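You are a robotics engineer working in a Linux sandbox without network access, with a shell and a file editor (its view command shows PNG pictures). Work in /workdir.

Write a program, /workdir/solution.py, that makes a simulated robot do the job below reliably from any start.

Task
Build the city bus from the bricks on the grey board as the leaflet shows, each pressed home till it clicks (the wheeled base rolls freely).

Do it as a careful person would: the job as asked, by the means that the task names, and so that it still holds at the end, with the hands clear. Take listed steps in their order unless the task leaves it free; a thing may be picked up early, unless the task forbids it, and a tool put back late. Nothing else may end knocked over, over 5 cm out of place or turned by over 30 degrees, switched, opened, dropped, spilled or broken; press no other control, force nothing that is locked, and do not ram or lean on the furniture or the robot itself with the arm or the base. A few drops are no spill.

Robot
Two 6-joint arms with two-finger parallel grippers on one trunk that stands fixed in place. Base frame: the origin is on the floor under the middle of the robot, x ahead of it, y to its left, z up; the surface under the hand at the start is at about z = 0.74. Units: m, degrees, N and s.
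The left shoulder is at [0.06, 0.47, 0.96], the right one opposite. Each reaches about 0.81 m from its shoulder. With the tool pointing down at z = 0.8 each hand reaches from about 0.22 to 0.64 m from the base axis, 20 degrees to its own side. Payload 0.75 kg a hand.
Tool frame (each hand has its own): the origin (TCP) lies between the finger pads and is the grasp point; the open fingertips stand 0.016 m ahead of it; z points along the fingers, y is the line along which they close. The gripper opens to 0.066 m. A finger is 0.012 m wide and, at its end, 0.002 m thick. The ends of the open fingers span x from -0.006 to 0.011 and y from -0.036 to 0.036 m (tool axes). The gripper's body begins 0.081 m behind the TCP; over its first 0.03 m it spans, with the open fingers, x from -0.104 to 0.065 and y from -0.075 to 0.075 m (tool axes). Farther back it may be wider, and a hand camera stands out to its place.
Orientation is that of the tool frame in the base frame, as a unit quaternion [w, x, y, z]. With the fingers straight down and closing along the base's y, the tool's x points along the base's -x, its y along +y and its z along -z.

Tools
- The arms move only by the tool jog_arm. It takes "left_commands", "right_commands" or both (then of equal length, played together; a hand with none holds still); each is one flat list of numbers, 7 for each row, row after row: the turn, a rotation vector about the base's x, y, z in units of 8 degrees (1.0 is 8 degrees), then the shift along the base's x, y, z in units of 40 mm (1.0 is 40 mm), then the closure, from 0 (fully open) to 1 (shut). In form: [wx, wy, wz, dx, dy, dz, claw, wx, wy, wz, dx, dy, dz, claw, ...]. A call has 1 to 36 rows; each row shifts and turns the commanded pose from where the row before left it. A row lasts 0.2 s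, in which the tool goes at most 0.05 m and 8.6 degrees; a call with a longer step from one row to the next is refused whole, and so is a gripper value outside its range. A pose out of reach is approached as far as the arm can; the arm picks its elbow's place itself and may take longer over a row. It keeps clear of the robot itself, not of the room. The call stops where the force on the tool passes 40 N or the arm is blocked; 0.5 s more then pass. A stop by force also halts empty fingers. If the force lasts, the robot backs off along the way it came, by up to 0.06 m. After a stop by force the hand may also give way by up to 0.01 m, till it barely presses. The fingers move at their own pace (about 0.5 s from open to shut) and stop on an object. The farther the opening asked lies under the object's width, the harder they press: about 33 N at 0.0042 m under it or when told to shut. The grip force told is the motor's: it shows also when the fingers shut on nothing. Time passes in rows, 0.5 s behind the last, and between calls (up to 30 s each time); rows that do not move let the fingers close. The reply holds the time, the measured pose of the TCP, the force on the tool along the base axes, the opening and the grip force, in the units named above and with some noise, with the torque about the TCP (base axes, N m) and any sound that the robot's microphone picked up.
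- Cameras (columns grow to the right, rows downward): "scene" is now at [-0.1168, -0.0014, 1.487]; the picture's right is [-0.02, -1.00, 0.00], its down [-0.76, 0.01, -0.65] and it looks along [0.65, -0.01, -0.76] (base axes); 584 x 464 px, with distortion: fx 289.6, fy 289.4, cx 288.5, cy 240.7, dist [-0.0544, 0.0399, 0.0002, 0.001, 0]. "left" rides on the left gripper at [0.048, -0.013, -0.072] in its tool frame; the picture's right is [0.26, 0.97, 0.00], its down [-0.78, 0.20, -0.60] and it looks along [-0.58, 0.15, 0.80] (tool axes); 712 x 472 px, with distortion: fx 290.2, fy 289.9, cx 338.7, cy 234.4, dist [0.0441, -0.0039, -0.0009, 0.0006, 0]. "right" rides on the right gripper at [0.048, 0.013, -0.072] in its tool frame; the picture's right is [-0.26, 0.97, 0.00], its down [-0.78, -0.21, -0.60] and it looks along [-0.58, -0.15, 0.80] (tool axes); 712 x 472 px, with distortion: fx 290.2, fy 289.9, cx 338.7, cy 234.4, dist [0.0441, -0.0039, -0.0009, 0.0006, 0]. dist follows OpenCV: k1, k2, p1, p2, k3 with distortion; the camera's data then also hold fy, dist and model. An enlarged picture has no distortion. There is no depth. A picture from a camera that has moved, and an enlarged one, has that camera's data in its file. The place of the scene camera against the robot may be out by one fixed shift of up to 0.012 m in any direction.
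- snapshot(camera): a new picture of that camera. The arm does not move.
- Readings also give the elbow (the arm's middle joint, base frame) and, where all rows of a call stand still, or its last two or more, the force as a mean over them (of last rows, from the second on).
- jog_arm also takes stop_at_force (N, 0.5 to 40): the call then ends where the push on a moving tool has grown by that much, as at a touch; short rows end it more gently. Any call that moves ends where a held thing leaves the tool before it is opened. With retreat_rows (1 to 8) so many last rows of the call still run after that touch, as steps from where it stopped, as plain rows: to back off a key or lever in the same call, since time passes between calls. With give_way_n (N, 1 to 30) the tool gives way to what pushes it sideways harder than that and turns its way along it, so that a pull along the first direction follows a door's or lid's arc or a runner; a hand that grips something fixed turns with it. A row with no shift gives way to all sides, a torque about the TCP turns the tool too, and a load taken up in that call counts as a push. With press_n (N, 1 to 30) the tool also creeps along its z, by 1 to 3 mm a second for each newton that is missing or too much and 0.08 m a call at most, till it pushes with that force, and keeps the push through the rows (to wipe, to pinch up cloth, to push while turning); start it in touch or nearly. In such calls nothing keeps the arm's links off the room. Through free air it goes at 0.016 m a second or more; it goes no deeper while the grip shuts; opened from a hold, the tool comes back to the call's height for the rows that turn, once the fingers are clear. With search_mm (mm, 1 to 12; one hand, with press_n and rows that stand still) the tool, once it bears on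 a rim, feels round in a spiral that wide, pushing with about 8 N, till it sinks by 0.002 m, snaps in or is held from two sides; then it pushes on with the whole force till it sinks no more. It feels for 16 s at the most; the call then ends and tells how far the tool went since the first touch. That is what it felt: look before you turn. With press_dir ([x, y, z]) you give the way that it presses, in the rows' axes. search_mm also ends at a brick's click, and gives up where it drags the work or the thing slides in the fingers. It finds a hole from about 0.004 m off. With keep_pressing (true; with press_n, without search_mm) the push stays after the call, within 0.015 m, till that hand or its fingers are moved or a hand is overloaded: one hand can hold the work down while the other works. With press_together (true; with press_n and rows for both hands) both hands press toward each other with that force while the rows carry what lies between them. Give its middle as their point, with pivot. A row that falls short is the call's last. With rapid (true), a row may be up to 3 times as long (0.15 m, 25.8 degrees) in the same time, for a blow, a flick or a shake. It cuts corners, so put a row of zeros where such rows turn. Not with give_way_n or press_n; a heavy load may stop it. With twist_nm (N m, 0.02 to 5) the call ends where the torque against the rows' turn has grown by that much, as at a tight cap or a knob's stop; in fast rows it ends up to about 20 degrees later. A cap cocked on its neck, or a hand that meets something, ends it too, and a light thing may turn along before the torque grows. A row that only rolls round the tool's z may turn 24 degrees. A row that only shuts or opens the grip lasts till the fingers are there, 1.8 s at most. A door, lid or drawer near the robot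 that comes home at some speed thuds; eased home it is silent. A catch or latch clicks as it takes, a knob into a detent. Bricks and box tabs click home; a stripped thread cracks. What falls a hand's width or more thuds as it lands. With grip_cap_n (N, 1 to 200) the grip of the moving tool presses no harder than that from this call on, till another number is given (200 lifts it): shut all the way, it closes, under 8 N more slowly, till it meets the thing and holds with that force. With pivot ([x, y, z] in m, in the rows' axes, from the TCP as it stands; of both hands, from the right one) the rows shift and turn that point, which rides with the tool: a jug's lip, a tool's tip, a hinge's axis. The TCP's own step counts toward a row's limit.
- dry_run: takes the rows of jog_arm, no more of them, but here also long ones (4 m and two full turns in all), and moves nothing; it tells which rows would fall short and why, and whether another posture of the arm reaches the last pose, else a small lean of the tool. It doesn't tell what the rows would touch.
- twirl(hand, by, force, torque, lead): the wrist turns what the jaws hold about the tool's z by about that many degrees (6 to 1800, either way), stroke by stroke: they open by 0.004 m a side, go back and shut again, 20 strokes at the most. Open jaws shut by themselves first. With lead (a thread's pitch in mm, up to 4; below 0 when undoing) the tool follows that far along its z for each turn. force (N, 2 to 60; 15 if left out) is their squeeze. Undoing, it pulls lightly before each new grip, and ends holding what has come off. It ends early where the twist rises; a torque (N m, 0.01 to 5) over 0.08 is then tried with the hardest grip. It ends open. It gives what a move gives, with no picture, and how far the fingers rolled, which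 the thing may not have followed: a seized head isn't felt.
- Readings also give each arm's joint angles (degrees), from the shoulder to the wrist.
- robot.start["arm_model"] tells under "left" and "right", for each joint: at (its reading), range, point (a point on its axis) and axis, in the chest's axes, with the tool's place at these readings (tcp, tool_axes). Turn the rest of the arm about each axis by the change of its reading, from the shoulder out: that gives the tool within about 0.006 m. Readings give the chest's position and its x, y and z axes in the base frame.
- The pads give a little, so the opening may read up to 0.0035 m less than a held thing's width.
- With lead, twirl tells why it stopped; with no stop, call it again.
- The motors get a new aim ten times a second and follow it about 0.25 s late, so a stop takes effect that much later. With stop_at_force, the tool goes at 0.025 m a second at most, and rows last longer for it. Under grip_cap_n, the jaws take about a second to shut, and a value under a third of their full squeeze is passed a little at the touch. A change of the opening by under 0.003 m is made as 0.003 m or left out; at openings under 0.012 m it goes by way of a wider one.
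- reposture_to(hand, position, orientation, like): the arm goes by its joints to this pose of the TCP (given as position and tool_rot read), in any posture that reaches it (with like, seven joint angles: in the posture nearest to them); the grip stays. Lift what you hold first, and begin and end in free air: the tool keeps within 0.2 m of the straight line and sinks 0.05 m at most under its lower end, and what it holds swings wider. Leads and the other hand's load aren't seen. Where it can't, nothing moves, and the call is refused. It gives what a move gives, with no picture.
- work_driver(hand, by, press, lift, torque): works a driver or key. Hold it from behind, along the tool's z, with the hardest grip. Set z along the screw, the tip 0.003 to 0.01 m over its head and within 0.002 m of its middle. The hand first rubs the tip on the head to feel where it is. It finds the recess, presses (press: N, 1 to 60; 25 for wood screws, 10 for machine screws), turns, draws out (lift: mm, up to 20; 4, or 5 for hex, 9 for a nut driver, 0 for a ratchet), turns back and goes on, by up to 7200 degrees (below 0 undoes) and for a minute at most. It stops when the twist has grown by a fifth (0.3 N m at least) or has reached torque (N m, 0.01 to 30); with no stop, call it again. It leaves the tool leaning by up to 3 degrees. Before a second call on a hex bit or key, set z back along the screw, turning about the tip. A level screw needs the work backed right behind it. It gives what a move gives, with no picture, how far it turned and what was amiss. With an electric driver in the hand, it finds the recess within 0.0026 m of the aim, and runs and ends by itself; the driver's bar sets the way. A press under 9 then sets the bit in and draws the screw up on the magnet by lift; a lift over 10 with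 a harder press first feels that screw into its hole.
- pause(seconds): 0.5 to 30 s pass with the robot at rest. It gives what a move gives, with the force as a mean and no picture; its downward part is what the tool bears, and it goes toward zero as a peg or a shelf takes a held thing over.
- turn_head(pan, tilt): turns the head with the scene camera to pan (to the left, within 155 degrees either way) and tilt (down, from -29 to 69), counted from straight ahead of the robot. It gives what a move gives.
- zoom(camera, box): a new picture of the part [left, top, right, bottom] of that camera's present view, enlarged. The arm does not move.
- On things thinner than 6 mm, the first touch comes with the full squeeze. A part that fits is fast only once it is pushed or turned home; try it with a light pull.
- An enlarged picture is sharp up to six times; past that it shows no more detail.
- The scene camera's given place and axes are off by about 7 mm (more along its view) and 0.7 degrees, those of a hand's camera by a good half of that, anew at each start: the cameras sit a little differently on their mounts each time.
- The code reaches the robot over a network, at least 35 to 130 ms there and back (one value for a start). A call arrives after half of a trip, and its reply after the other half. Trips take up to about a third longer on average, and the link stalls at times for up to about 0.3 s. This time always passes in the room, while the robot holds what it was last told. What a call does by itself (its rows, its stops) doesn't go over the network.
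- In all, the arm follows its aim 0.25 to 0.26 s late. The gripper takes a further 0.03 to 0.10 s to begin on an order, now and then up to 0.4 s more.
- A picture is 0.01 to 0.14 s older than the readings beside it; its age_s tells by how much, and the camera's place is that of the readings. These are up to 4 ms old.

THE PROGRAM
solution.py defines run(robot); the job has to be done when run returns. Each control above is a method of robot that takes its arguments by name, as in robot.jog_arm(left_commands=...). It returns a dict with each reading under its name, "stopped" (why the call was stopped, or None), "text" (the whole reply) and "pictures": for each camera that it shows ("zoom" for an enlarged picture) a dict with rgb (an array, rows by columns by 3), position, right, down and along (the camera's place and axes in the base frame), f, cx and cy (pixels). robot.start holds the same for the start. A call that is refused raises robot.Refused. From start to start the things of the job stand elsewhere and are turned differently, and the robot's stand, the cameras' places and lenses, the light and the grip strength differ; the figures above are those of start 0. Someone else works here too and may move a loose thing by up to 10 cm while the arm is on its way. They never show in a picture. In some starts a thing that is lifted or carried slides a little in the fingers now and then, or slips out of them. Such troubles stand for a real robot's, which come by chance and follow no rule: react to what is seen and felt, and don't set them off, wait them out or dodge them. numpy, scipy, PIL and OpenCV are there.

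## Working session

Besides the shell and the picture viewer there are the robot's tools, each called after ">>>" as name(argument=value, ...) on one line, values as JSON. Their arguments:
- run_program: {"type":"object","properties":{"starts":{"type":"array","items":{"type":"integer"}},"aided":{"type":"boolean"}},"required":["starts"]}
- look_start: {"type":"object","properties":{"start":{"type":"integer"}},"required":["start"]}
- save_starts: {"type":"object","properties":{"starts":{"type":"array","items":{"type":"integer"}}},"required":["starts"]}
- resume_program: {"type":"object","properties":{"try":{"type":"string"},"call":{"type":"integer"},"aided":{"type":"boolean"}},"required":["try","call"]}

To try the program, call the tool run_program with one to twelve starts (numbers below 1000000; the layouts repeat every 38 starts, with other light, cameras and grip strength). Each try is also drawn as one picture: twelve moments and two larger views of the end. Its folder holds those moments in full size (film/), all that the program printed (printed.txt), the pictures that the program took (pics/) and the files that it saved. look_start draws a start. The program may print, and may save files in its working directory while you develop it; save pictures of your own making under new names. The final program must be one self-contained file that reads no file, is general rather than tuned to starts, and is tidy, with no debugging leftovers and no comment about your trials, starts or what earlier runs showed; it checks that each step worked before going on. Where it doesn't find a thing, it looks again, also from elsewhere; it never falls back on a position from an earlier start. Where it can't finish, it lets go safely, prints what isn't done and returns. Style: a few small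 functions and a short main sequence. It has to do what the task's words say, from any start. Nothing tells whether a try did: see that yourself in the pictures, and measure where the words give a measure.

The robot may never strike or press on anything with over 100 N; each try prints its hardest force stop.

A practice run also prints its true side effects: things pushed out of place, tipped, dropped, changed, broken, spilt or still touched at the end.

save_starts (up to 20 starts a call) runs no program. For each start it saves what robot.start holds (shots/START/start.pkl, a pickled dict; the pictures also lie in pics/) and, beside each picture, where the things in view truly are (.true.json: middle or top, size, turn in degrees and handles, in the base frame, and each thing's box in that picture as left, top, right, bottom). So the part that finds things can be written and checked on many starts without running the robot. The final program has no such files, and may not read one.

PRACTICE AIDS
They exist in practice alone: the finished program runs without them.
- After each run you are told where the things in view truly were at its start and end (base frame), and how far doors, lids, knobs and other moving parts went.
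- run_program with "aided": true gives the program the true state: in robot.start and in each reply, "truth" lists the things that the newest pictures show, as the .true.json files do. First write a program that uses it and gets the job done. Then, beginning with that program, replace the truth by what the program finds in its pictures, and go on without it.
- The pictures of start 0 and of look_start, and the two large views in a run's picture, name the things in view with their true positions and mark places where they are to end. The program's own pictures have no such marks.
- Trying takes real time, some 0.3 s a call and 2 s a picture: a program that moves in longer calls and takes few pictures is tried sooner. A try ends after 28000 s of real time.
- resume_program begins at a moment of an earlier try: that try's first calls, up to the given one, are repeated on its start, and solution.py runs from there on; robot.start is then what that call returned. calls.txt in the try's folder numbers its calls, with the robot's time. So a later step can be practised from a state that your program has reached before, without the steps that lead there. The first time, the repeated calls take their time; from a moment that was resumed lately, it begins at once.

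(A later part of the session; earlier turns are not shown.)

```bash
cd /workdir && cat src/d_arm.py src/e_survey.py
```

```text
# ---------------------------------------------------------------- arms

OPEN = 0.066
TIP = np.array([0.0033, 0, 0.0165])
DOWN = np.diag([-1.0, 1, -1, 1])
LOWEST = np.array([-100, -150, 12, -110, 8, -170])
HIGHEST = np.array([100, -10, 160, 110, 122, 170])
ROWS_PER_DEGREE = np.array([0.3, 0.3, 0.2, 0.15, 0.15, 0.15])
STIFFNESS = 300.0
SURE, UNSURE = 0.022, 0.05


class Arm:
    """One arm. Its poses are true ones: the readings, corrected by what its camera has seen."""

    def __init__(self, robot, side):
        self.robot, self.side, self.reply = robot, side, robot.start
        model = robot.start["arm_model"][side]
        joints = np.vstack([np.array(model["point"])[1::2], model["tcp"]]) + robot.start["chest position"]
        self.shoulder, self.links = joints[0], norm(np.diff(joints, axis=0), axis=1)
        self.home = frame(self.shoulder + (0.29, 0, 0.04)) @ DOWN
        self.aim, self.claw, self.load, self.clicks = self.reading(), 0.0, None, 0
        self.offset, self.twist, self.doubt = np.zeros(3), np.zeros(3), UNSURE
        self.mount = inv(self.aim) @ View.told(robot.start["pictures"][side])
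        self.sag = np.array([0, 0, -0.7, 0, 0.3, 0])
        self.friction = np.array([0.12, 0.8, 0.17, 0.15, 0.15, 0.05])

    def reading(self):
        pose = frame(self.reply[self.side + "_position"])
        pose[:3, :3] = Rotation.from_quat(np.roll(self.reply[self.side + "_tool_rot"], -1)).as_matrix()
        return pose

    def bearings(self, points):
        """The axes outward, round the shoulder and up."""
        outward = unit((points - self.shoulder) * (1, 1, 0))
        return np.stack([outward, np.cross(Z, outward), Z + 0 * outward], -1)

    def corrected(self, poses, sign=1):
        """The true poses for some readings or, with a sign of -1, the readings for true poses."""
        axes, poses = self.bearings(poses[..., :3, 3] + min(sign, 0) * self.offset), poses.copy()
        poses[..., :3, :3] = axes @ frame(turn=sign * self.twist)[:3, :3] @ axes.swapaxes(-1, -2) @ poses[..., :3, :3]
        poses[..., :3, 3] += sign * self.offset
        return poses

    def pose(self):
        return self.corrected(self.reading())

    def width(self):
        return self.reply[self.side + "_width"]

    def angles(self, poses):
        """Waist, shoulder, elbow and three wrist angles for one pose of the tool, or for many."""
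        poses = self.corrected(poses, -1)
        upper, fore, hand = self.links
        x, y, z = (poses[..., :3, 3] - hand * poses[..., :3, 2] - self.shoulder).T
        bend = np.arccos(np.clip((x * x + y * y + z * z - upper ** 2 - fore ** 2) / (2 * upper * fore), -1, 1))
        dip = -np.arctan2(z, np.hypot(x, y)) - np.arctan2(fore * np.sin(bend), upper + fore * np.cos(bend))
        waist, slope = np.arctan2(y, x), dip + bend
        along = np.array([np.cos(slope) * np.cos(waist), np.cos(slope) * np.sin(waist), -np.sin(slope)])
        aside = np.array([-np.sin(waist), np.cos(waist), 0 * waist])
        back, across, ahead = poses[..., :3, :3].T
        return np.degrees([waist, dip, bend,
                           np.arctan2(sum(aside * ahead), sum(np.cross(aside, along, axis=0) * ahead)),
                           np.arccos(sum(along * ahead).clip(-1, 1)),
                           np.arctan2(sum(along * across), -sum(along * back))]).T

    def place(self, angles):
        """The reading that belongs to some angles."""
        pose = frame(self.shoulder)
        for axis, angle, length in zip((Z, Y, Y, X, Y, X), angles, (0, *self.links[:2], 0, 0, self.links[2])):
            pose = pose @ frame(turn=axis * angle) @ frame(length * X)
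        return pose @ frame(turn=90 * Y)

    def strain(self, poses):
        """Grows as poses near the joints' limits."""
        angles = self.angles(poses)
        return (10 / np.maximum([angles - LOWEST, HIGHEST - angles], 1e-3)).sum((0, -1))

    def between(self, start, end, parts):
        """Readings on the way from some angles to others: the tool goes straight and turns as the joints do."""
        poses = np.array([self.place(start + part * (end - start)) for part in parts])
        poses[:, :3, 3] = np.outer(1 - parts, self.place(start)[:3, 3]) + np.outer(parts, self.place(end)[:3, 3])
        return poses

    def rows_to(self, aim):
        shift, turn = gap(self.aim, aim)
        count = int(max(norm(shift) / 0.048, norm(turn) / 8.4)) + 1
        shift, turn = np.round(shift / count, 4), turn / count
        self.aim = moved(self.aim, count * shift, count * turn)
        return [[*(turn / 8), *(shift / 0.04), self.claw]] * count

    def play(self, aims):
        rows = [row for aim in [*aims, aims[-1]] for row in self.rows_to(aim)]
        for first in range(0, len(rows), 36):
            self.reply = self.robot.jog_arm(**{self.side + "_commands": np.ravel(rows[first:first + 36]).tolist()})
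            heard = str(self.reply.get("heard"))
            self.clicks += heard.count("click") - heard.count("pop")
            if self.reply["stopped"]:
                self.aim = self.reading()
                raise Setback(f"the {self.side} arm was stopped: {self.reply['stopped']}")

    def go(self, *poses, learn=True):
        """Moves through poses, leading each joint by its sag and friction, which it learns in free air."""
        aims, goal = [], self.angles(self.pose())
        for pose in poses:
            start, goal = goal, self.angles(pose)
            way = np.clip((goal - start) / 0.06, -1, 1)
            lead, count = self.sag + way * self.friction, int(norm((goal - start) * ROWS_PER_DEGREE)) + 3
            aims += list(self.between(start + lead, goal + lead, np.sin(np.arange(1, count + 1) * np.pi / 2 / count) ** 2))
        self.play(aims)
        if learn:
            short = np.clip(goal - self.angles(self.pose()), -1, 1) * (abs(way) == 1)
            lesson = short - 0.6 * np.clip(short, -0.2, 0.2)
            self.sag += 0.55 * lesson
            self.friction = np.maximum(self.friction + 0.4 * lesson * way, 0)

    def come(self, pose, height=0.012, learn=True):
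        """Comes down to a pose out of a slight lean, so that every joint arrives from a known side."""
        self.go(moved(pose, height * Z, self.bearings(pose[:3, 3]) @ (-0.9, 0.4, 0.9)), pose, learn=learn)

    def push(self, force):
        """Bears straight down where the tool stands; no force lets the joints go slack."""
        angles = self.angles(self.pose())
        levers = [self.place(angles)[2, 3] - self.place(angles + step)[2, 3] for step in np.eye(6)] / np.radians(1)
        lead = np.degrees(force * levers / STIFFNESS) + self.friction * np.clip(force * levers, -1, 1)
        self.play([self.place(angles + self.sag + lead)])

    def grip(self, width):
        self.claw = 1 - width / OPEN
        self.play([self.aim])

    def park(self):
        """Settles out of the head's view; this also gives the commanded pose a known value."""
        self.aim = self.home
        self.reply = self.robot.reposture_to(
            hand=self.side, position=self.home[:3, 3].tolist(), orientation=[0, 0, 1, 0],
            like=self.reply[self.side + "_joint angles"])

    def anchor(self, seen, true, trust):
        """Corrects the readings by a thing's known pose; of the turn that it shows, only a share is trusted."""
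        relative = inv(self.pose()) @ seen
        self.twist += trust * (gap(seen, true)[1] @ self.bearings(true[:3, 3]))
        self.offset += gap(self.pose() @ relative, true)[0]

    def held(self):
        return [Thing(piece.kind, self.pose() @ piece.pose) for piece in [self.load] if piece]

    def look(self):
        height, width = self.robot.start["pictures"][self.side]["rgb"].shape[:2]
        view = View(self.robot.zoom(camera=self.side, box=[0, 0, width, height]), self.pose() @ self.mount)
        for hull in finger_hulls(self.width()):
            view.paint(view.covered, carry(self.pose(), hull), 1)
        return view

    def calibrate(self):
        """Finds how the camera sits on the hand, from where it sees the open fingers."""
        view = View(self.robot.zoom(camera=self.side, box=[160, 80, 540, 332]), self.mount)
        fingers = finger_shape(self.width())
        trials = view.search(fingers, [frame(depth * Z) for depth in np.arange(-0.012, 0.013, 0.001)], 0.014)
        best = max(view.refine(fingers, trial, degrees=0.3) for trial in trials)
        self.mount = inv(best.pose) @ self.mount
        return best


# ---------------------------------------------------------------- looking over the table

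TABLE, BOARD_HEIGHT = 0.74, 0.006
BOARD = Kind("grey", "board", prism([(-0.38, -BOARD_HEIGHT), (0.38, -BOARD_HEIGHT), (0.38, 0), (-0.38, 0)], 0.31))
FOUND = 0.55


def colour_mask(view, colour):
    """Where a colour shows. White on a white table is told by its corners alone."""
    hue, vivid, light = cv2.split(cv2.cvtColor(cv2.blur(view.rgb, (3, 3)), cv2.COLOR_RGB2HSV).astype(np.float32))
    light /= np.percentile(light, 70)
    if colour in HUES:
        mask = (abs((hue - HUES[colour] + 90) % 180 - 90) < 9) & (vivid > 150) & (light > 0.15)
    elif colour == "black":
        mask = (light < 0.3) & (vivid < 150)
    else:
        pale = cv2.erode(np.uint8((vivid < 80) & (cv2.blur(light, (5, 5)) > 0.4)), np.ones((7, 7)))
        mask = (cv2.cornerMinEigenVal(light, 5) > 0.0002) & (pale > 0)
    return cv2.morphologyEx(np.uint8(mask), cv2.MORPH_CLOSE, np.ones((11, 11)))


def resting_poses(kind, point):
    """The ways in which a piece may lie on the table with its middle at a point."""
    sides = [0 * X, 90 * X, 90 * Y, 180 * X] + [-90 * X, -90 * Y, 141 * X] * (kind is BONNET)
    return [frame(point, yaw * Z) @ frame(turn=side) @ frame(-kind.handle()[0])
            for side in sides[:1 if kind.wheeled else None] for yaw in range(0, 360, 8)]


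class Table:
    """What lies where, as the head's camera sees it."""

    def __init__(self, robot):
        self.robot, self.things, self.steps = robot, [], 0
        self.turn_head(0)
        places = lattice(np.arange(0.36, 0.62, 0.02), np.arange(-0.2, 0.21, 0.04), [TABLE], range(-6, 7, 2))
        top = Shape([BOARD.shape.edges[BOARD.shape.points[:, 2] == 0][::4]])
        fit = self.whole.find(top, [frame(place[:3], place[3] * Z) for place in places], 0.025, keep=30)
        if fit.score < FOUND:
            raise Setback("the grey board is not in sight")
        self.board = Thing(BOARD, self.whole.lowered(levelled(fit.pose), fit.pose[:3, 3], TABLE + BOARD_HEIGHT))

    def turn_head(self, pan):
        self.robot.turn_head(pan=pan, tilt=52)
        self.size = np.array(self.robot.start["pictures"]["scene"]["rgb"].shape[1::-1])
        self.whole = View(self.robot.zoom(camera="scene", box=[0, 0, *self.size.tolist()]))

    def look(self, point, span):
        """An enlarged picture, about span metres wide, around a point."""
        half = self.whole.focal * span / 2 / carry(inv(self.whole.camera), point)[2] * self.size / self.size[0]
        middle = np.clip(self.whole.project(point), half, self.size - half)
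        return View(self.robot.zoom(camera="scene", box=np.r_[middle - half, middle + half].round().tolist()))

    def inside_board(self, points):
        return (BOARD.shape.box()[1] / 2 - abs(carry(inv(self.board.pose), points)))[..., :2].min(-1)

    def bus(self):
        for thing in self.things:
            if thing.kind.wheeled:
                return thing
        raise Setback(f"{BASE} is not in sight")

    def besides(self, thing):
        return [other for other in self.things if other is not thing]

    def missing(self):
        kinds = [BUSES[self.steps]] + [step.kind for step in LEAFLET[self.steps:]]
        return list((Counter(kinds) - Counter(thing.kind for thing in self.things)).elements())

    def settled(self, view, kind, pose):
        """A fitted piece, set on the board or on the table beside it."""
        inside = self.inside_board(carry(pose, kind.shape.points))
        if norm(gap(pose, levelled(pose))[1]) < (3 if inside.min() < 0 < inside.max() else 8):
            pose = levelled(pose)
        points = carry(pose, kind.shape.points)
        lowest = points[points[:, 2] < points[:, 2].min() + 0.001].mean(0)
        foot = view.ground(view.project(lowest), TABLE + BOARD_HEIGHT)
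        return Thing(kind, view.lowered(pose, lowest, TABLE + BOARD_HEIGHT * (self.inside_board(foot) > 0)))

    def patches(self, views, colour):
        """The middles and radii of patches of a colour that no known thing explains, largest first."""
        found = []
        for side, view in views.items():
            strip = lattice(self.board.pose[0, 3] + np.array([-0.21, 0.26]), (side - 0.24, side + 0.24), [TABLE])
            mask = colour_mask(view, colour) & view.paint(0 * view.covered, strip, 1)
            for thing in self.things:
                mask &= cv2.erode(view.paint(1 - view.covered, thing.body().points, 0), np.ones((7, 7)))
            _, _, stats, middles = cv2.connectedComponentsWithStats(mask)
            for (_, _, width, height, area), point in zip(stats[1:], view.ground(middles[1:], TABLE + 0.02)):
                metres = norm(point - view.camera[:3, 3]) / view.focal
                if area * metres ** 2 > 0.008 ** 2 and abs(point[1] - side) < 0.16:
                    weight = area * np.exp(min(self.inside_board(point), 0) / 0.05)
                    found.append((weight, point, max(width, height) * metres / 2))
        return [patch[1:] for patch in sorted(found, key=lambda patch: -patch[0])]

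    def recognise(self, view, guesses, reach):
        """Notes the piece that fits a picture best; guesses gives some poses for each kind that it may be."""
        fits = {kind: view.within(colour_mask(view, kind.colour) | (kind.colour not in HUES))
                .find(kind.shape, poses, reach, bodies(self.things), min(2 * len(poses), 12))
                for kind, poses in guesses.items()}
        kind = max(fits, key=fits.get)
        if fits[kind].score > FOUND:
            self.things.append(self.settled(view, kind, fits[kind].pose))
        return fits[kind].score > FOUND

    def survey(self):
        """Finds the bus and the loose pieces: first where they last lay, then by their colours."""
        ahead, middle, _ = self.board.pose[:3, 3]
        views = {side: self.look((ahead, side, TABLE), 0.56) for side in middle + np.arange(-0.45, 0.5, 0.3)}
        known, self.things = sorted(self.things, key=lambda thing: thing.pose[0, 3]), []
        for thing in known:
            view = views[min(views, key=lambda side: abs(side - thing.pose[1, 3]))]
            if not thing.kind.wheeled and view.refine(thing.kind.shape, thing.pose, bodies(self.things), [1]).score > FOUND:
                self.things.append(thing)
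            else:
                self.recognise(self.look(thing.middle(), 0.28), {thing.kind: [thing.pose]}, 0.025)
        for colour in ("black", "blue", "red", "yellow", "white"):
            passed = 0
            while kinds := [kind for kind in self.missing() if kind.colour == colour]:
                patches = self.patches(views, colour)[passed:6]
                if not patches:
                    break
                point, radius = patches[0]
                guesses = {kind: resting_poses(kind, point) for kind in kinds}
                passed += not self.recognise(self.look(point, 0.28), guesses, np.clip(0.6 * radius, 0.025, 0.05))
```

```bash
cd /workdir && cat src/f_plan.py src/g_skills.py src/h_main.py
```

```text
# ---------------------------------------------------------------- planning

EXTRA_MOVE, HOPELESS = 7, 80
ELBOW_ROOM = 0.03


@dataclass
class Grip:
    """The tool's pose in a piece's frame, the width and depth that it takes, and how awkward that is."""
    pose: np.ndarray
    width: float
    depth: float
    bother: float

    def opening(self):
        return min(OPEN, self.width + 0.014)


@dataclass(order=True)
class Move:
    """An arm takes a piece to a place on the board or, with none given, to its place on the bus."""
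    cost: float
    arm: Arm = field(compare=False)
    piece: Thing = field(compare=False)
    grip: Grip = field(compare=False)
    place: np.ndarray = field(compare=False, default=None)


def facing(up):
    """The four quarter turns that bring z to a direction."""
    return [turn for turn in QUARTER_TURNS if turn[:3, 2] @ up > 0.5]


def grips(kind, up):
    """The ways to take a piece that lies with a given side up."""
    middle, size = kind.handle()
    for turn in facing(up):
        length, width, height = abs(size @ turn[:3, :3])
        for tilt, shift in lattice(range(-50, 51, 10), (-0.2, 0, 0.2) if length > 0.06 else [0]):
            depth = min(0.017, height - 0.0018 - 0.0001 * abs(tilt))
            tips = frame(middle) @ turn @ frame((shift * length, 0, height / 2 - depth), tilt * Y)
            if width < OPEN:
                on_slope = kind is BONNET and width < 0.06
                yield Grip(tips @ DOWN @ frame(-TIP), width, depth, abs(tilt) / 20 + abs(shift) * 5 + 30 * on_slope)


def next_up(kind, up):
    """The side that a piece should have up after one more quarter turn towards standing upright."""
    if kind.handle()[1][0] > OPEN:
        return Z if up[2] > 0 or up[0] else X
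    return -Y if up[2] < 0 else Z


def onward_grips(kind, up):
    """The grips with which a piece can be tipped to its next side or, standing upright, pressed home."""
    if up[2] > 0:
        width = kind.handle()[1][0 if kind is BONNET else 1]
        return [grip for grip in grips(kind, up) if grip.bother == 0 and np.isclose(grip.width, width)]
    return [grip for grip in grips(kind, up) if grip.pose[:3, 2] @ next_up(kind, up) < -0.6]


def standoff(tools):
    """Where the hand stands to look before it takes a piece."""
    return frame(0.035 * Z) @ tools @ frame(-0.05 * Z)


def hand_points(width):
    """Points over the fingers, and just under the gripper's body and camera."""
    blades = [np.linspace(hull[:4], hull[4:], 7).reshape(-1, 3) for hull in finger_hulls(width + 0.001)[:2]]
    body = lattice(np.linspace(-0.104, 0.065, 6), np.linspace(-0.075, 0.075, 5), [-0.078])
    return np.vstack([*blades, body, lattice([0.065], (-0.03, 0, 0.03), [-0.06])])


def box_points(kind):
    middle, size = kind.shape.box()
    return middle + size * lattice(*(np.linspace(-0.5, 0.5, 2 + int(side / 0.02)) for side in size * (1, 1, 0)))


def box_of(thing, margin=0.0):
    middle, size = thing.kind.shape.box()
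    return thing.pose @ frame(middle), size / 2 + margin


def own_box(piece):
    middle, size = piece.kind.handle()
    return piece.pose @ frame(middle), size / 2


def obstacles(table, piece=None):
    """Boxes round the other things, the board, the table and the leaflet's side of it."""
    around = [(frame((0, 0, TABLE - 1)), 1), (table.board.pose @ frame(1.275 * X), 1), box_of(table.board)]
    return around + [box_of(thing, 0.012 if thing.kind.wheeled else 0.004) for thing in table.besides(piece)]


def clearances(poses, points, boxes):
    """For each box and each pose, how near to the box the points come that ride with the pose."""
    points = np.c_[points, np.ones(len(points))].T.astype(np.float32)
    return np.array([(abs((inv(box) @ poses)[:, :3].astype(np.float32) @ points) - np.reshape(half, (-1, 1)))
                     .max(1).min(1) for box, half in boxes]).reshape(len(boxes), len(poses))


def crowding(distances, scale):
    return 6 * np.exp(-np.maximum(distances / scale, -9)).sum(0)


def effort(arm, grip, poses, boxes):
    """How hard it is for an arm to hold a piece with a grip, for each of some poses of the piece."""
    tools = poses @ grip.pose
    cost = grip.bother + arm.strain(tools) + arm.strain(standoff(tools))
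    within = cost < HOPELESS
    cost[within] += crowding(clearances(tools[within], hand_points(grip.opening()), boxes), 0.003)
    return cost


def seatings(arm, buses, step, tool):
    """Each way round that a piece can sit, with the strain of holding it there on buses at some poses."""
    for turn in step.kind.turns:
        seat = step.pose @ frame(turn=turn * Z)
        hand = seat @ tool
        if step.kind is not ROOF or abs(hand[1, 1]) > 0.7:
            blindness = 2 - 20 * norm((hand @ arm.mount)[:2, 3])
            yield arm.strain(buses @ hand) + arm.strain(frame(0.05 * Z) @ buses @ hand) + blindness, seat


def seating_strain(arm, buses, step, grip):
    return np.min([strain for strain, _ in seatings(arm, buses, step, grip.pose)], axis=0)


def gaps(kind, poses, things):
    """Seen from above, how near a piece at each of some poses comes to each of some things."""
    return clearances(poses, box_points(kind), [box_of(thing, Z) for thing in things])


def overhang(table, kind, poses):
    """Grows as a piece at some poses nears the board's edge."""
    inside = table.inside_board((poses[:, :3, :3] @ box_points(kind).T + poses[:, :3, 3:]).transpose(2, 0, 1))
    on, beside = (crowding(side.min(0, keepdims=True) - 0.008, 0.006) for side in (inside, -inside))
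    return on if kind.wheeled else np.minimum(on, beside + 4)


def places(table, kind, up):
    """Poses all over the board, and just beside it, for a piece with a given side up."""
    middle, size = kind.shape.box()
    spots = lattice(np.arange(-0.12, 0.13, 0.015), np.arange(-0.45, 0.46, 0.03), [size @ abs(up) / 2])
    spots[abs(spots[:, 1]) > BOARD.shape.box()[1][1] / 2, 2] -= BOARD_HEIGHT
    turns = [frame(turn=yaw * Z) @ inv(facing(up)[0]) @ frame(-middle) for yaw in range(0, 360, 15)]
    return (np.array([table.board.pose @ frame(spot) for spot in spots])[:, None] @ turns).reshape(-1, 4, 4)


def hand_over(table):
    """The room, as large as the base, at the near edge of the board where both arms reach."""
    return Thing(BASE, frame((table.board.pose[0, 3] - 0.135, 0, TABLE), 90 * Z))


def site_costs(builder, table, poses):
    """How badly some poses suit the bus: it should stand across the builder's reach, away from the hand-over."""
    bus, outward = table.bus(), (poses[:, :3, 3] - builder.shoulder) * (1, 1, 0)
    strains = [seating_strain(builder, poses, step, onward_grips(step.kind, Z)[0]) for step in LEAFLET[3:]]
    return (np.mean(strains, axis=0) + overhang(table, bus.kind, poses)
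            + 25 * (unit(outward) * poses[:, :3, 0]).sum(1) ** 2 + 1500 * (norm(outward, axis=1) - 0.48) ** 2
            + crowding(np.maximum(gaps(bus.kind, poses, table.besides(bus)) - ELBOW_ROOM, 0), 0.015)
            + crowding(gaps(bus.kind, poses, [hand_over(table)]) - 2 * ELBOW_ROOM, 0.025))


def best_carry(arms, table, piece, choice, poses, costs):
    """The cheapest way to bring a piece, with one of some grips, to one of some poses."""
    boxes, good = obstacles(table, piece), costs < costs.min() + 25
    picks = sorted(Move(effort(arm, grip, piece.pose[None], boxes + [own_box(piece)])[0], arm, piece, grip)
                   for arm in arms for grip in choice)[:40]
    for move in picks:
        totals = move.cost + costs[good] + effort(move.arm, move.grip, poses[good], boxes)
        move.cost, move.place = totals.min(), poses[good][totals.argmin()]
    return min(picks)


def detour(arms, table, piece, up, spared):
    """The best way to set a piece down with a given side up, well off some things, where it can be taken further."""
    kind, now = piece.kind, uppermost(piece.pose)
    poses = places(table, kind, up)
    costs = (overhang(table, kind, poses) + crowding(gaps(kind, poses, table.besides(piece)) - 0.015, 0.01)
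             + crowding(gaps(kind, poses, spared) - 1.3 * ELBOW_ROOM, 0.01))
    poses, costs = poses[costs < costs.min() + 15], costs[costs < costs.min() + 15]
    costs += np.min([effort(arm, grip, poses, obstacles(table, piece)) + 2 * EXTRA_MOVE * arms.index(arm)
                     for arm in (arms[:1] if now[2] > 0 else arms) for grip in onward_grips(kind, up)], axis=0)
    choice = list(grips(kind, now)) if up @ now else onward_grips(kind, now)
    return best_carry(arms, table, piece, choice, poses, costs + EXTRA_MOVE)


def advance(arms, table, piece):
    """The best way to get on with a piece: onto the bus, tipped over, or first to a handier place."""
    up, bus = uppermost(piece.pose), table.bus()
    shifted = detour(arms, table, piece, up, [bus])
    if up[2] <= 0:
        shifted.cost += 3 * EXTRA_MOVE
        return min(shifted, detour(arms, table, piece, next_up(piece.kind, up), [bus]))
    boxes, step = obstacles(table, piece) + [own_box(piece)], LEAFLET[table.steps]
    return min(shifted, *(Move(effort(arms[0], grip, piece.pose[None], boxes)[0]
                               + seating_strain(arms[0], bus.pose, step, grip), arms[0], piece, grip)
                          for grip in onward_grips(piece.kind, up)))


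def prepare_site(arms, table):
    """The move, if one is needed, that makes room at a good site for the bus or brings the bus there."""
    bus = table.bus()
    sites = np.concatenate([[bus.pose], places(table, bus.kind, Z)])
    costs = site_costs(arms[0], table, sites)
    costs[0] -= HOPELESS if table.steps else EXTRA_MOVE
    move = best_carry(arms, table, bus, list(grips(bus.kind, Z)), sites, 3 * costs) if costs.argmin() else None
    site = move.place if move else bus.pose
    for piece in table.besides(bus):
        if (move or not table.steps) and gaps(bus.kind, site[None], [piece]) < 0.8 * ELBOW_ROOM:
            return detour(arms, table, piece, uppermost(piece.pose), [Thing(BASE, site), hand_over(table)])
    return move


def next_move(arms, table):
    kind = LEAFLET[table.steps].kind
    pieces = [thing for thing in table.things if thing.kind is kind]
    if not pieces:
        raise Setback(f"{kind} is not in sight")
    nearest = min(pieces, key=lambda piece: norm(piece.middle() - arms[0].shoulder))
    return prepare_site(arms, table) or advance(arms, table, nearest)


# ---------------------------------------------------------------- handling

def travel(arm, table, goal):
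    """Moves to a pose, lifting the hand and its load no higher than the things on the way require."""
    start, boxes = arm.pose(), [box_of(thing) for thing in table.things + [table.board]]
    points = np.vstack([hand_points(arm.width())] + [carry(load.pose, box_points(load.kind)) for load in [arm.load] if load])
    for level in np.arange(min(start[2, 3], goal[2, 3]), TABLE + 0.3, 0.01):
        ends = [moved(pose, max(level - pose[2, 3], 0) * Z) for pose in (start, goal)]
        way = arm.corrected(arm.between(*arm.angles(np.array(ends)), np.linspace(0, 1, 25)))
        if clearances(way, points, boxes).min() > 0.018:
            break
    arm.go(*[end for end, pose in zip(ends, (start, goal)) if end[2, 3] > pose[2, 3] + 0.002], goal, learn=False)


def locate(view, table, thing, reach, guesses=()):
    """A thing's pose in a hand's picture, near where it is thought to be."""
    fit = view.find(thing.kind.shape, [thing.pose, *guesses], reach, bodies(table.besides(thing)))
    shift, turn = gap(thing.pose, fit.pose)
    if fit.score < FOUND - 0.05 or norm(shift) > reach + 0.01 or norm(turn) > 13:
        raise Setback(f"{thing.kind} is not where it was")
    return fit.pose


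def look_past_load(arm):
    """Measures anew how the load sits in the fingers, and gives the rest of the picture."""
    view = arm.look()
    for piece in arm.held():
        fit = view.find(piece.kind.shape, [piece.pose], 0.008)
        if fit.score < FOUND + 0.1:
            tool = arm.pose() @ frame(TIP - 0.004 * Z)
            swung = [moved(piece.pose, turn=angle * tool[:3, 1], about=tool[:3, 3]) for angle in range(-90, 91, 6)]
            fit = max(fit, view.find(piece.kind.shape, swung, 0.015, keep=8))
        if fit.score < FOUND - 0.1:
            raise Setback(f"{piece.kind} has shifted in the fingers")
        arm.load.pose = inv(arm.pose()) @ fit.pose
        view.paint(view.covered, carry(fit.pose, 1.03 * piece.kind.shape.points), 1)
    return view


def sight(arm, table, thing):
    """Finds a thing from afar with the hand's camera and takes the arm's bearings from it."""
    reach, arm.doubt = arm.doubt, UNSURE
    guesses = [moved(thing.pose, rise * Z, yaw * Z) for rise, yaw in lattice((-0.012, 0, 0.012), (-4, 0, 4))]
    top = frame(thing.kind.shape.box()[0] + uppermost(thing.pose) * thing.kind.shape.box()[1] / 2)
    arm.anchor(locate(look_past_load(arm), table, thing, reach, guesses) @ top, thing.pose @ top, (0.4, 0.4, 1))
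    arm.doubt = SURE


def watch(arm, table, thing):
    """Follows a thing from close by."""
    pose = locate(look_past_load(arm), table, thing, 0.01)
    if arm.load and norm(gap(pose, levelled(pose))[1]) > 8:
        raise Setback(f"{thing.kind} does not stand level")
    thing.pose = pose


def hover(arm, table, thing, aim, height):
    """Comes to rest at a height above an aim, which follows what the camera sees."""
    for _ in range(4):
        arm.come(moved(aim(), height * Z))
        watch(arm, table, thing)
        shift, turn = gap(arm.pose(), moved(aim(), height * Z))
        if norm(shift * (1, 1, 0.6)) < 0.0016 and norm(turn) < 1.5:
            return


def pick(arm, table, piece, grip):
    """Lowers the fingers round a piece, shuts them and lifts it."""
    def aim():
        return piece.pose @ grip.pose

    arm.claw = 1 - grip.opening() / OPEN
    travel(arm, table, standoff(aim()))
    sight(arm, table, piece)
    height, surveyed = grip.depth + 0.006, piece.pose
    for _ in range(6):
        hover(arm, table, piece, aim, height)
        arm.come(aim(), height, learn=False)
        watch(arm, table, piece)
        if all(abs(gap(aim(), arm.pose())[0]) < (0.004, 0.004, grip.depth / 5)):
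            break
    else:
        raise Setback(f"the fingers do not get round {piece.kind}")
    arm.grip(0)
    if abs(arm.width() - grip.width) > 0.005:
        raise Setback(f"the fingers missed {piece.kind}")
    arm.load = Thing(piece.kind, inv(arm.pose()) @ piece.pose)
    arm.anchor(piece.pose, surveyed, 0.7)
    piece.pose = surveyed
    table.things.remove(piece)
    arm.go(moved(arm.pose(), 0.028 * Z))
    look_past_load(arm)


def let_go(arm, table, opening):
    """Opens the fingers without any push on the load, and draws them off it."""
    arm.push(0)
    table.things += arm.held()
    arm.load = None
    arm.grip(opening)
    arm.go(moved(arm.pose(), 0.03 * Z))


def put(arm, table, place, opening):
    """Lowers the load to a place until the table bears it."""
    tool = place @ inv(arm.load.pose)
    travel(arm, table, moved(tool, 0.035 * Z))
    arm.go(moved(tool, 0.018 * Z))
    with suppress(Setback):
        look_past_load(arm)
    tool = place @ inv(arm.load.pose)
    for height in np.arange(0.006, -0.025, -0.004):
        before = arm.pose()[2, 3]
        arm.go(moved(tool, height * Z), learn=False)
        if arm.pose()[2, 3] > max(before - 0.0015, tool[2, 3] + height + 0.003):
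            break
    let_go(arm, table, opening)


def misfit(arm, bus, seat):
    """How far the load's corners are beside their place on the bus, and how far above it."""
    corners = box_points(arm.load.kind) * (1, 1, 0)
    errors = carry(inv(bus.pose @ seat) @ arm.held()[0].pose, corners) - corners
    return abs(errors[:, :2]).max(), errors[:, 2].mean()


def press(arm):
    """Pushes ever harder until the load, and whatever came loose meanwhile, has clicked home."""
    with suppress(Setback):
        for force in (12, 17, 22, 26, 30, 33):
            if arm.clicks < 1:
                arm.push(force)


def attach(arm, table, opening):
    """Sets the load on its studs and presses it home."""
    def aim():
        return bus.pose @ seat @ inv(arm.load.pose)

    bus, step = table.bus(), LEAFLET[table.steps]
    _, seat = min(seatings(arm, bus.pose, step, inv(arm.load.pose)), key=lambda seating: seating[0])
    travel(arm, table, moved(aim(), 0.05 * Z))
    sight(arm, table, bus)
    arm.clicks = 0
    for _ in range(8):
        hover(arm, table, bus, aim, 0.012)
        arm.come(moved(aim(), 0.001 * Z), learn=False)
        arm.push(6)
        watch(arm, table, bus)
        if misfit(arm, bus, seat)[0] < 0.001:
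            press(arm)
            watch(arm, table, bus)
        if misfit(arm, bus, seat)[1] < (0.002 if arm.clicks > 0 else 0.0007):
            break
        arm.push(0)
    else:
        raise Setback(f"{step.kind} does not go onto its studs")
    table.steps += 1
    bus.kind, arm.load = BUSES[table.steps], None
    let_go(arm, table, opening)
    watch(arm, table, bus)


# ---------------------------------------------------------------- the job

def withdraw(arm, table):
    travel(arm, table, arm.corrected(arm.home))
    arm.park()


def carry_out(move, table):
    """Makes one move; whatever happens, the piece ends on the bus or the table, and the arm parked."""
    arm, opening = move.arm, move.grip.opening()
    try:
        pick(arm, table, move.piece, move.grip)
        if move.place is None:
            attach(arm, table, opening)
        else:
            put(arm, table, move.place, opening)
    except Setback as setback:
        print(f"Setback: {setback}.")
        with suppress(Setback):
            if arm.load and arm.width() > 0.005:
                put(arm, table, move.piece.pose, opening)
        if arm.claw == 1:
            let_go(arm, table, opening)
        table.things = [thing for thing in table.things if thing.kind.colour not in (move.piece.kind.colour, "black")]
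    withdraw(arm, table)


def run(robot):
    arms = [Arm(robot, side) for side in ("right", "left")]
    for arm in arms:
        arm.park()
        arm.calibrate()
    table = Table(robot)
    for _ in range(30):
        table.survey()
        if table.steps == len(LEAFLET):
            print("The bus is built.")
            return
        carry_out(next_move(arms, table), table)
```

```bash
cd /workdir && cat tr.sh see.py dev.py && ./tr.sh 014_start10 195 300
```

```text
#!/bin/bash
# tr.sh run from to
awk -v a=$2 -v b=$3 '{n=substr($1,2)+0; if(n>=a&&n<=b)print}' /workdir/runs/$1/trace.txt | sed -E 's/ +/ /g; s/\[ /[/g; s/ \]/]/g' | cut -c1-170
# see.py run cols width raw|fit n...
exec(open('/workdir/dev.py').read())
V=readlog(sys.argv[1]); ims=[]; ns=[]
for a in sys.argv[5:]:
    lo,hi=(a.split('-')*2)[:2]; ns+=[n for n in V if int(lo)<=n<=int(hi)]
for n in ns:
    v=view_of(V[n]); im=cv2.resize(v.rgb[:,:,::-1],None,fx=2,fy=2,interpolation=cv2.INTER_CUBIC); im=np.uint8(255*(im/255.)**.7)
    if sys.argv[4]=='fit':
        for i,f in enumerate(V[n]['fits']): draw(v,KINDS[f['kind']].shape,f['pose'],im,others_of(f),[(0,255,0),(255,255,0),(255,0,255)][i%3])
    cv2.putText(im,str(n),(10,60),0,2,(0,255,255),4); ims.append(im)
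grid(ims,int(sys.argv[2]),w=int(sys.argv[3])); print(ns)
import glob, pickle, sys, time, json
for f in sorted(glob.glob('/workdir/src/[a-y]_*.py')): exec(compile(open(f).read(), f, 'exec'))
np.set_printoptions(precision=2, suppress=True, linewidth=200)
def draw(v, shape, pose, im=None, others=None, col=(0,255,0), up=2):
    if im is None: im=cv2.resize(v.rgb[:,:,::-1],None,fx=up,fy=up,interpolation=cv2.INTER_CUBIC)
    e=v.visible(shape,pose,others or Shape())
    if len(e)==0: return im
    for p in v.trace(e,pose)[1]:
        cv2.circle(im,tuple(np.round(((p+0.5)*up-0.5)*8).astype(int)),6,col,-1,cv2.LINE_AA,3)
    return im
def grid(ims,cols,out='/workdir/tmp/a.png',w=None):
    if w: ims=[cv2.resize(i,(w,int(i.shape[0]*w/i.shape[1])),interpolation=cv2.INTER_AREA) for i in ims]
    H=max(i.shape[0] for i in ims); W=max(i.shape[1] for i in ims)
    ims=[np.pad(i,((0,H-i.shape[0]),(0,W-i.shape[1]),(0,0))) for i in ims]
    while len(ims)%cols: ims.append(np.zeros_like(ims[0]))
    cv2.imwrite(out,np.vstack([np.hstack(ims[i:i+cols]) for i in range(0,len(ims),cols)]))
SH={'black wheeled base':base_shape(),'blue one-by-eight brick':brick_shape(8,1,BRICK),'red two-by-four sloped brick':slope_shape(),
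 'yellow one-by-four window frame':window_shape(),'white one-by-four window frame':window_shape(),'red four-by-four building plate':brick_shape(4,4,PLATE),'yellow one-by-two brick':brick_shape(2,1,BRICK)}
def tpose(t):
    return frame((*t['centre'][:2],t['foot_top_z'][0]),(0,0,t['yaw']+(90 if 'slope' in t['name'] else 0)))
def load(run):
    L=pickle.load(open(f'/workdir/runs/{run}/log.pkl','rb')); return L
def view_of(l):
    v=View(dict(rgb=cv2.imdecode(l['png'],1),f=l['f'],cx=l['middle'][0],cy=l['middle'][1]),l['camera']); v.covered=cv2.imdecode(l['covered'],0)
    return v,[(Shape([e.astype(float)],s),P) for e,s,P in l['fits']]
def pic(l):
    z=dict(l['pic']); z['rgb']=cv2.imdecode(z['rgb'],1); return z
class Fake:
    """replays scene zooms of run 010 by warping the stored pictures"""
    def __init__(s,n):
        s.start=pickle.load(open(f'/workdir/shots/{n}/start.pkl','rb')); L=[l for l in load(f'010_start{n}') if 'pic' in l]; s.P=[pic(l) for l in L]; s.truth=L[0]['truth']; s.n=0
    def turn_head(s,**k): pass
    def zoom(s,camera,box):
        s.n+=1; W=s.P[0]; k=584/(box[2]-box[0]); z=dict(W,f=W['f']*k,cx=(W['cx']-box[0])*k,cy=(W['cy']-box[1])*k); out=np.zeros((464,584,3),np.uint8)
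        K=lambda p:np.array([[p['f'],0,p['cx']],[0,p['f'],p['cy']],[0,0,1]])@np.array([p[a] for a in('right','down','along')])
        def cost(p):
            c=K(p)@inv(K(z))@(292,232,1); return norm(c[:2]/c[2]-(292,232))/150+abs(np.log(p['f']/z['f']))*2
        for p in sorted(s.P,key=cost)[::-1]: cv2.warpPerspective(p['rgb'],K(z)@inv(K(p)),(584,464),out,cv2.INTER_CUBIC,cv2.BORDER_TRANSPARENT)
        z['rgb']=out; return {'pictures':{'zoom':z}}
def sub(f,a,b):
    s=open(f).read(); assert s.count(a)==1,(f,a,s.count(a)); open(f,'w').write(s.replace(a,b))
KINDS=[*BUSES,BEAM,BONNET,SIDE_WINDOW,END_WINDOW,ROOF,SIGN]
def rundir(run): return glob.glob(f'/workdir/runs/{run}*')[0] if 'start' not in run else f'/workdir/runs/{run}'
def readlog(run):
    V={}; f=open(rundir(run)+'/log.pkl','rb')
    while 1:
        try: t,n,d=pickle.load(f)
        except Exception: return V
        if t=='view': V[n]=d; d['fits']=[]
        else: V[n]['fits'].append(d)
def view_of(l):
    v=View({'pictures':{'zoom':dict(rgb=cv2.imdecode(l['png'],1),f=l['f'],cx=l['middle'][0],cy=l['middle'][1])}},l['camera']); v.covered=cv2.imdecode(l['covered'],0); return v
def others_of(f): return bodies([Thing(KINDS[k],p) for k,p in f['others']])
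def mm(T): return '%s%s'%((T[:3,3]*1000).round(1),turn_of(T).round(1))
[195] fit blue 0.82/183 [-0. 0. -0.][-0. 0. -0.]
[195] fit black 0.80/249 [0.2 0.5 0.2][0.2 -0.1 -0.2]
[196] GO [0.4 -1. 2.5] [-0.1 0.2 0.1] F[-0.9 0.2 8.] w14.7
[197] push 6 [0. -0.2 -0.4] F[-2.1 0.1 12.] w14.7
[198] fit blue 0.83/188 [0. 0. 0.1][0.1 0. -0.]
[198] fit black 0.81/231 [-1.6 -0.2 -0.4][-0. 0.2 0.2]
[198] misfit [0.1 3.5] [-0. -0. 3.5][-0. 0.1 0.] hold [0.4 -0. 3.4][-0.5 0.2 179.9]
[198] press
[199] push 12 [0.3 -0.2 -0.3] F[7.4 -0.1 18.3] w14.7
[200] push 17 [-0.1 -0.2 -0.2] F[-8.8 0.3 18.5] w14.7
[201] push 22 [0.1 -0. -0.2] F[4.4 -0.2 25.2] w14.7
[202] !! jog_arm None click
[202] push 26 [-0.1 0.3 -2.9] F[3.1 1.2 26.4] w14.7
[203] fit blue 0.83/188 [-0. 0. 0.1][0.1 0.2 -0.]
[203] fit black 0.79/212 [-0.1 -0.3 -0.2][0. -0.2 -0.1]
[203] misfit [0.1 0.3] [-0. -0. 0.3][0.2 0. 0.] hold [0.4 -0.1 3.3][-0.8 0.3 180.]
[203] let_go
[204] push 0 [-0.1 -0.3 0.5] F[3.9 0.1 -1.6] w14.7
[205] grip 30 F[-4. -0.1 -1.2] w29.8 0.0
[206] go [-0.1 0. 1.6] [-0.1 -0.2 0.] F[1.6 -0.6 -7.4] w29.8
[207] fit black 0.78/489 [0.7 4.6 0.5][-0.3 0. -2.2]
[207] withdraw
[208] GO [0.4 -0.4 6.5] [-0.2 -1.7 0.3] F[9.5 0.6 0.8] w29.8
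[214] fit black 0.74/897 [10.7 9. 14.4][-0.3 0.2 0.2]
[215] fit white 0.60/85 [-0.3 -0. 0.2][2.6 -1.4 -0.]
[215] survey missing []
[215] MOVE step 2 right the red sloped brick cost 11 at [471. -162.2 746.5][-0.1 -0. 30.4] to None w64 bother 0.0 t503 cpu124
[215] pick
[216] GO [-0.3 -0.1 -1.2] [0.3 -0.1 -0.5] F[-12.4 -0.1 0.8] w65.6
[217] fit red 0.70/129 [1.2 -3.1 -1.4][-0.5 0.3 0.]
[217] anchor [23.4 0.7 1.5] [-1.4 0.8 3.4] q [38. -45. 69. 2. 65. -79.] sag [0. -1.4 -0.2 -0. -0.2 0.2] fr [0.11, 1.03, 0.16, 0.18, 0.08, 0.0]
[218] go [-0.1 0.5 -0.5] [0.1 -0.2 -0.1] F[3.1 -0.2 3.] w65.6
[219] fit red 0.77/157 [-0.4 -0.5 0.3][-1.1 -0.6 -0.4]
[220] GO [0.3 0.3 0.4] [-0.1 -0. 0.2] F[1.3 1.1 4.2] w65.6
[221] fit red 0.80/148 [-0.3 0.1 0.1][0.1 -0. -0.1]
[222] grip 0 F[5.4 -0.6 5.8] w62.4 32.9
[222] anchor [24.1 1.3 1.1] [-0.6 1.1 3.8] q [39. -36. 72. -0. 53. -78.] sag [0. -1.4 -0.3 -0. -0.1 0.2] fr [0.11, 1.04, 0.12, 0.16, 0.0, 0.0]
[223] go [1.1 0.2 2.2] [0.1 -0.7 0.] F[7.3 -0.9 -7.8] w62.4
[224] fit red 0.81/149 [0.8 -0. -0.1][0.2 0. -0.2]
[224] attach
[226] GO [-2.1 0.7 -1.2] [0. 0.6 0.1] F[-10.5 -0.3 0.9] w62.4
[227] fit red 0.84/157 [-0. -0.2 0.2][0.1 0.1 -0.]
[227] fit black 0.71/497 [3.3 1.5 0.6][0.5 -0.2 0.2]
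[227] anchor [26.5 -0.9 0.5] [-0.6 0.9 3.6] q [28. -43. 67. 1. 66. 93.] sag [0. -1.2 -0.4 -0. 0.2 0.2] fr [0.11, 0.91, 0.23, 0.16, 0.22, 0.0]
[228] go [1.5 -0.4 6.3] [-0.1 -0.1 -0.1] F[2.3 -0.1 15.1] w62.4
[229] fit red 0.84/162 [0.1 0.4 0.2][2.1 -0.2 -0.1]
[229] fit black 0.75/615 [-0. -0. -0.6][0.1 -0.2 -0.1]
[230] go [1.5 0.6 6.6] [0. -0.4 -0.5] F[-2.1 0.7 18.3] w62.4
[231] fit red 0.84/160 [0.1 0.8 0.2][4.4 -0.6 -0.2]
[231] fit black 0.75/620 [0.9 0. 0.7][0.2 0.1 -0.2]
[232] go [-0.6 1. -7.] [0.3 0.3 0.3] F[4.1 -0.2 9.2] w62.4
[233] fit red 0.84/160 [-0. 0.2 0.1][1.1 0. -0.]
[233] fit black 0.76/667 [-5.9 0.1 0.6][0.2 0.1 -0.]
[234] go [0. -0.5 7.1] [-0.1 -0.2 -1.] F[1.6 -1.3 20.1] w62.4
[235] fit red 0.83/156 [0. 0. -0.][0.5 0. -0.1]
[235] fit black 0.74/607 [0.2 0.2 -0.5][0. -0. -0.2]
[236] GO [0.1 -1.1 -4.9] [-0.3 0. 0.7] F[-2. 0.3 10.4] w62.7
[237] push 6 [-0.4 0.2 -6.5] F[6.3 -0.1 11.5] w62.7
[238] fit red 0.84/121 [-0.1 3.7 1.9][22.7 0.3 0.6]
[238] fit black 0.27/-136 [-13.5 -0.5 8.8][2.1 7.4 2.2]
[238] SETBACK the black wheeled base is not where it was
[238] put
[240] GO [-2.7 -0.8 -9.8] [-0.2 0.5 0.4] F[1.4 0.4 4.3] w62.7
[241] go [-1.5 0. -9.] [0.1 0.9 0.5] F[-12.6 -2. 4.3] w62.4
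[242] fit red 0.83/113 [0. -1.8 -7.4][-0.5 -0.6 0.1]
[243] GO [-1.6 -0.5 -1.7] [-0.5 0.4 0.1] F[2.5 1.3 -7.1] w62.4
[244] GO [0.5 0.4 -1.8] [0.1 -0.1 0.2] F[-9.4 -1.5 4.1] w62.4
[245] GO [-0.1 0.5 -1.7] [0. -0.2 0.] F[-13.5 -2.9 4.2] w62.4
[246] GO [-0. 0.4 2.2] [0. -0.2 -0.1] F[-6.8 -0.3 7.6] w62.4
[247] GO [1. 0.8 5.4] [-0.3 -1.4 -1.] F[-12.8 -0.6 13.5] w62.4
[247] let_go
[248] push 0 [-0.1 0.1 0.] F[13. 4.1 1.5] w62.4
[249] grip 66 F[9. 2.2 -0.4] w65.9 0.1
[250] go [-3.4 -1.1 -2.7] [-0.3 0.6 0.5] F[12.4 2.6 -8.] w65.9
[250] withdraw
[251] GO [-0.5 0.3 6.1] [-0.2 -1. -0.1] F[9.4 0. -0.7] w65.9
[257] fit white 0.60/85 [-0.3 -0. 0.2][2.6 -1.3 0.]
[258] fit black 0.72/873 [-0.4 -1.9 26.2][-0.5 -0.5 119.4]
[259] fit red 0.65/113 [-2.9 -2.4 -0.][-5.8 -7. 111.1]
[259] fit red 0.78/365 [-0.8 -1.7 4.5][11.5 -2.3 -159.6]
[260] fit red 0.60/76 [-25.3 18.2 26.1][-3.8 4.7 -152.3]
[260] fit red 0.73/314 [2.2 -1.4 -0.1][3.2 -7.1 122.6]
[261] fit red 0.81/186 [-0.7 -1.4 6.7][-0.2 -1.2 28.5]
[261] survey missing []
[261] MOVE step 2 right the black wheeled base cost 47 at [569.8 -310.8 745.8][-0. -0. 119.4] to [546. -281.7 746.][-0. -0. 120.2] w64 bother 0.0 t674 cpu168
[261] pick
[262] GO [2.4 -0.3 -1.4] [0.2 -0.5 0.] F[-15. -0.4 0.1] w65.9
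[263] fit black 0.72/681 [1.5 0.5 0.1][0. -0.8 -0.1]
[263] anchor [27.1 -0.9 0.4] [-1. 0.9 3.6] q [18. -43. 63. 1. 69. 82.] sag [0. -1.2 -0.5 -0. -0.1 -0.1] fr [0.12, 0.92, 0.11, 0.17, 0.53, 0.48]
[264] go [5. -6. 13.8] [-0.2 -1.1 0.1] F[-0.6 -1.8 24.7] w65.9
[265] fit black 0.75/688 [-5.9 -0.4 0.][-0.1 0.1 -0.1]
[266] go [4.8 -5.4 13.8] [-0.4 -1.3 0.6] F[-0.9 -2.9 36.7] w65.9
[267] fit black 0.75/691 [-5.8 -0.2 -0.2][-0. 0.1 -0.]
[268] !! jog_arm stopped in row 7 (right hand): the force on the tool passed its limit at 53 N (the readings are from after the stop); the commanded pose is now the measu
[268] SETBACK the right arm was stopped: stopped in row 7 (right hand): the force on the tool passed its limit at 53 N (the readings are from after the stop); the command
[268] withdraw
[269] GO [-0.4 4.7 8.3] [1. 0.4 0.9] F[5.2 0.8 -3.3] w65.9
[275] fit white 0.60/85 [-0.3 -0. 0.3][2.6 -1.4 -0.]
[276] fit black 0.72/869 [0.1 -1.6 25.7][-0.6 -0.5 119.4]
[276] survey missing []
[276] MOVE step 2 right the black wheeled base cost 47 at [577.6 -323.6 745.8][-0. -0. 119.4] to [546. -281.7 746.][-0. -0. 120.2] w64 bother 0.0 t722 cpu182
[276] pick
[277] GO [0.9 4.8 -16.9] [0.7 0.3 -0.7] F[-12.9 -0.5 0.2] w65.9
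[278] fit black 0.71/684 [0.9 0.3 -0.3][0.1 -0.6 -0.1]
[278] anchor [27.2 -0.9 0.7] [-1.2 0.8 3.7] q [16. -41. 62. 2. 68. 81.] sag [0.4 -0.2 0. 0.3 -0.6 0.3] fr [0.0, 1.62, 0.51, 0.44, 0.94, 0.72]
[279] go [-3.4 8. -17.5] [0.3 1. -0.6] F[1.5 0.1 5.4] w65.9
[280] fit black 0.74/698 [0.6 0.6 1.][-0.1 0.6 0.3]
[281] go [-3. 0.6 -10.] [0.3 0.6 -0.2] F[1.6 0.1 5.2] w65.9
[282] fit black 0.75/730 [-4.4 2.2 -0.7][0.4 -0.1 1.3]
[283] go [-1.3 0.7 -2.4] [-0. 0.5 -0.] F[-1.8 -0. 3.8] w65.9
[284] fit black 0.75/706 [-2.2 1.5 0.3][-0.4 -0. 0.8]
[285] go [-0.3 -0.8 0.4] [0. -0.1 0.] F[1.4 1. 4.2] w65.9
[286] fit black 0.74/679 [-1.5 1.1 -0.][-0. -0.1 -0.1]
[287] GO [0.2 0.3 -0.1] [0. -0.1 0.2] F[1.3 0.6 4.2] w65.9
[288] fit black 0.75/664 [1.1 0.3 0.][-0. 0.1 0.1]
[289] grip 0 F[-6.8 -0.2 5.2] w62.7 33.0
[289] anchor [28.9 7.2 -0.1] [-0.9 0.9 2.] q [15. -35. 67. 1. 58. 77.] sag [0.1 -1.1 -0.4 -0. 0.2 -0.2] fr [0.24, 0.94, 0.19, 0.2, 0.33, 0.4]
[290] go [-2.8 0.5 -3.8] [-0. 0.8 0.2] F[2.9 1. -9.4] w62.7
[291] fit black 0.74/635 [-0.3 -0.4 0.][-0. -0. -0.1]
[291] put
[292] GO [0.8 1.5 0.9] [0.2 -0.3 -0.1] F[16.8 -0.1 -6.3] w62.7
[293] go [-0.1 -0.6 -0.7] [-0. -0. 0.3] F[2.4 0.9 3.3] w62.7
[294] fit black 0.75/653 [0. -0. -0.][0. -0. 0.]
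[295] GO [-0.1 1.8 0.] [0.1 0.1 -0.] F[1.7 0.2 4.4] w62.7
[296] GO [-0.4 -0.6 -1.3] [-0.2 0.3 0.5] F[0.2 0.2 3.6] w62.7
[297] GO [-0.5 -0.3 1.8] [-0.2 0.3 0.5] F[-10.3 -0.6 9.1] w62.7
[298] GO [0.5 -3.1 5.7] [-0.1 0.1 0.4] F[-4.8 -1.6 13.2] w62.7
[298] let_go
[299] push 0 [-0. -0.4 0.2] F[-2.1 -0.6 -1.9] w62.7
[300] grip 66 F[-2. -0.1 -1.7] w65.9 0.1
```

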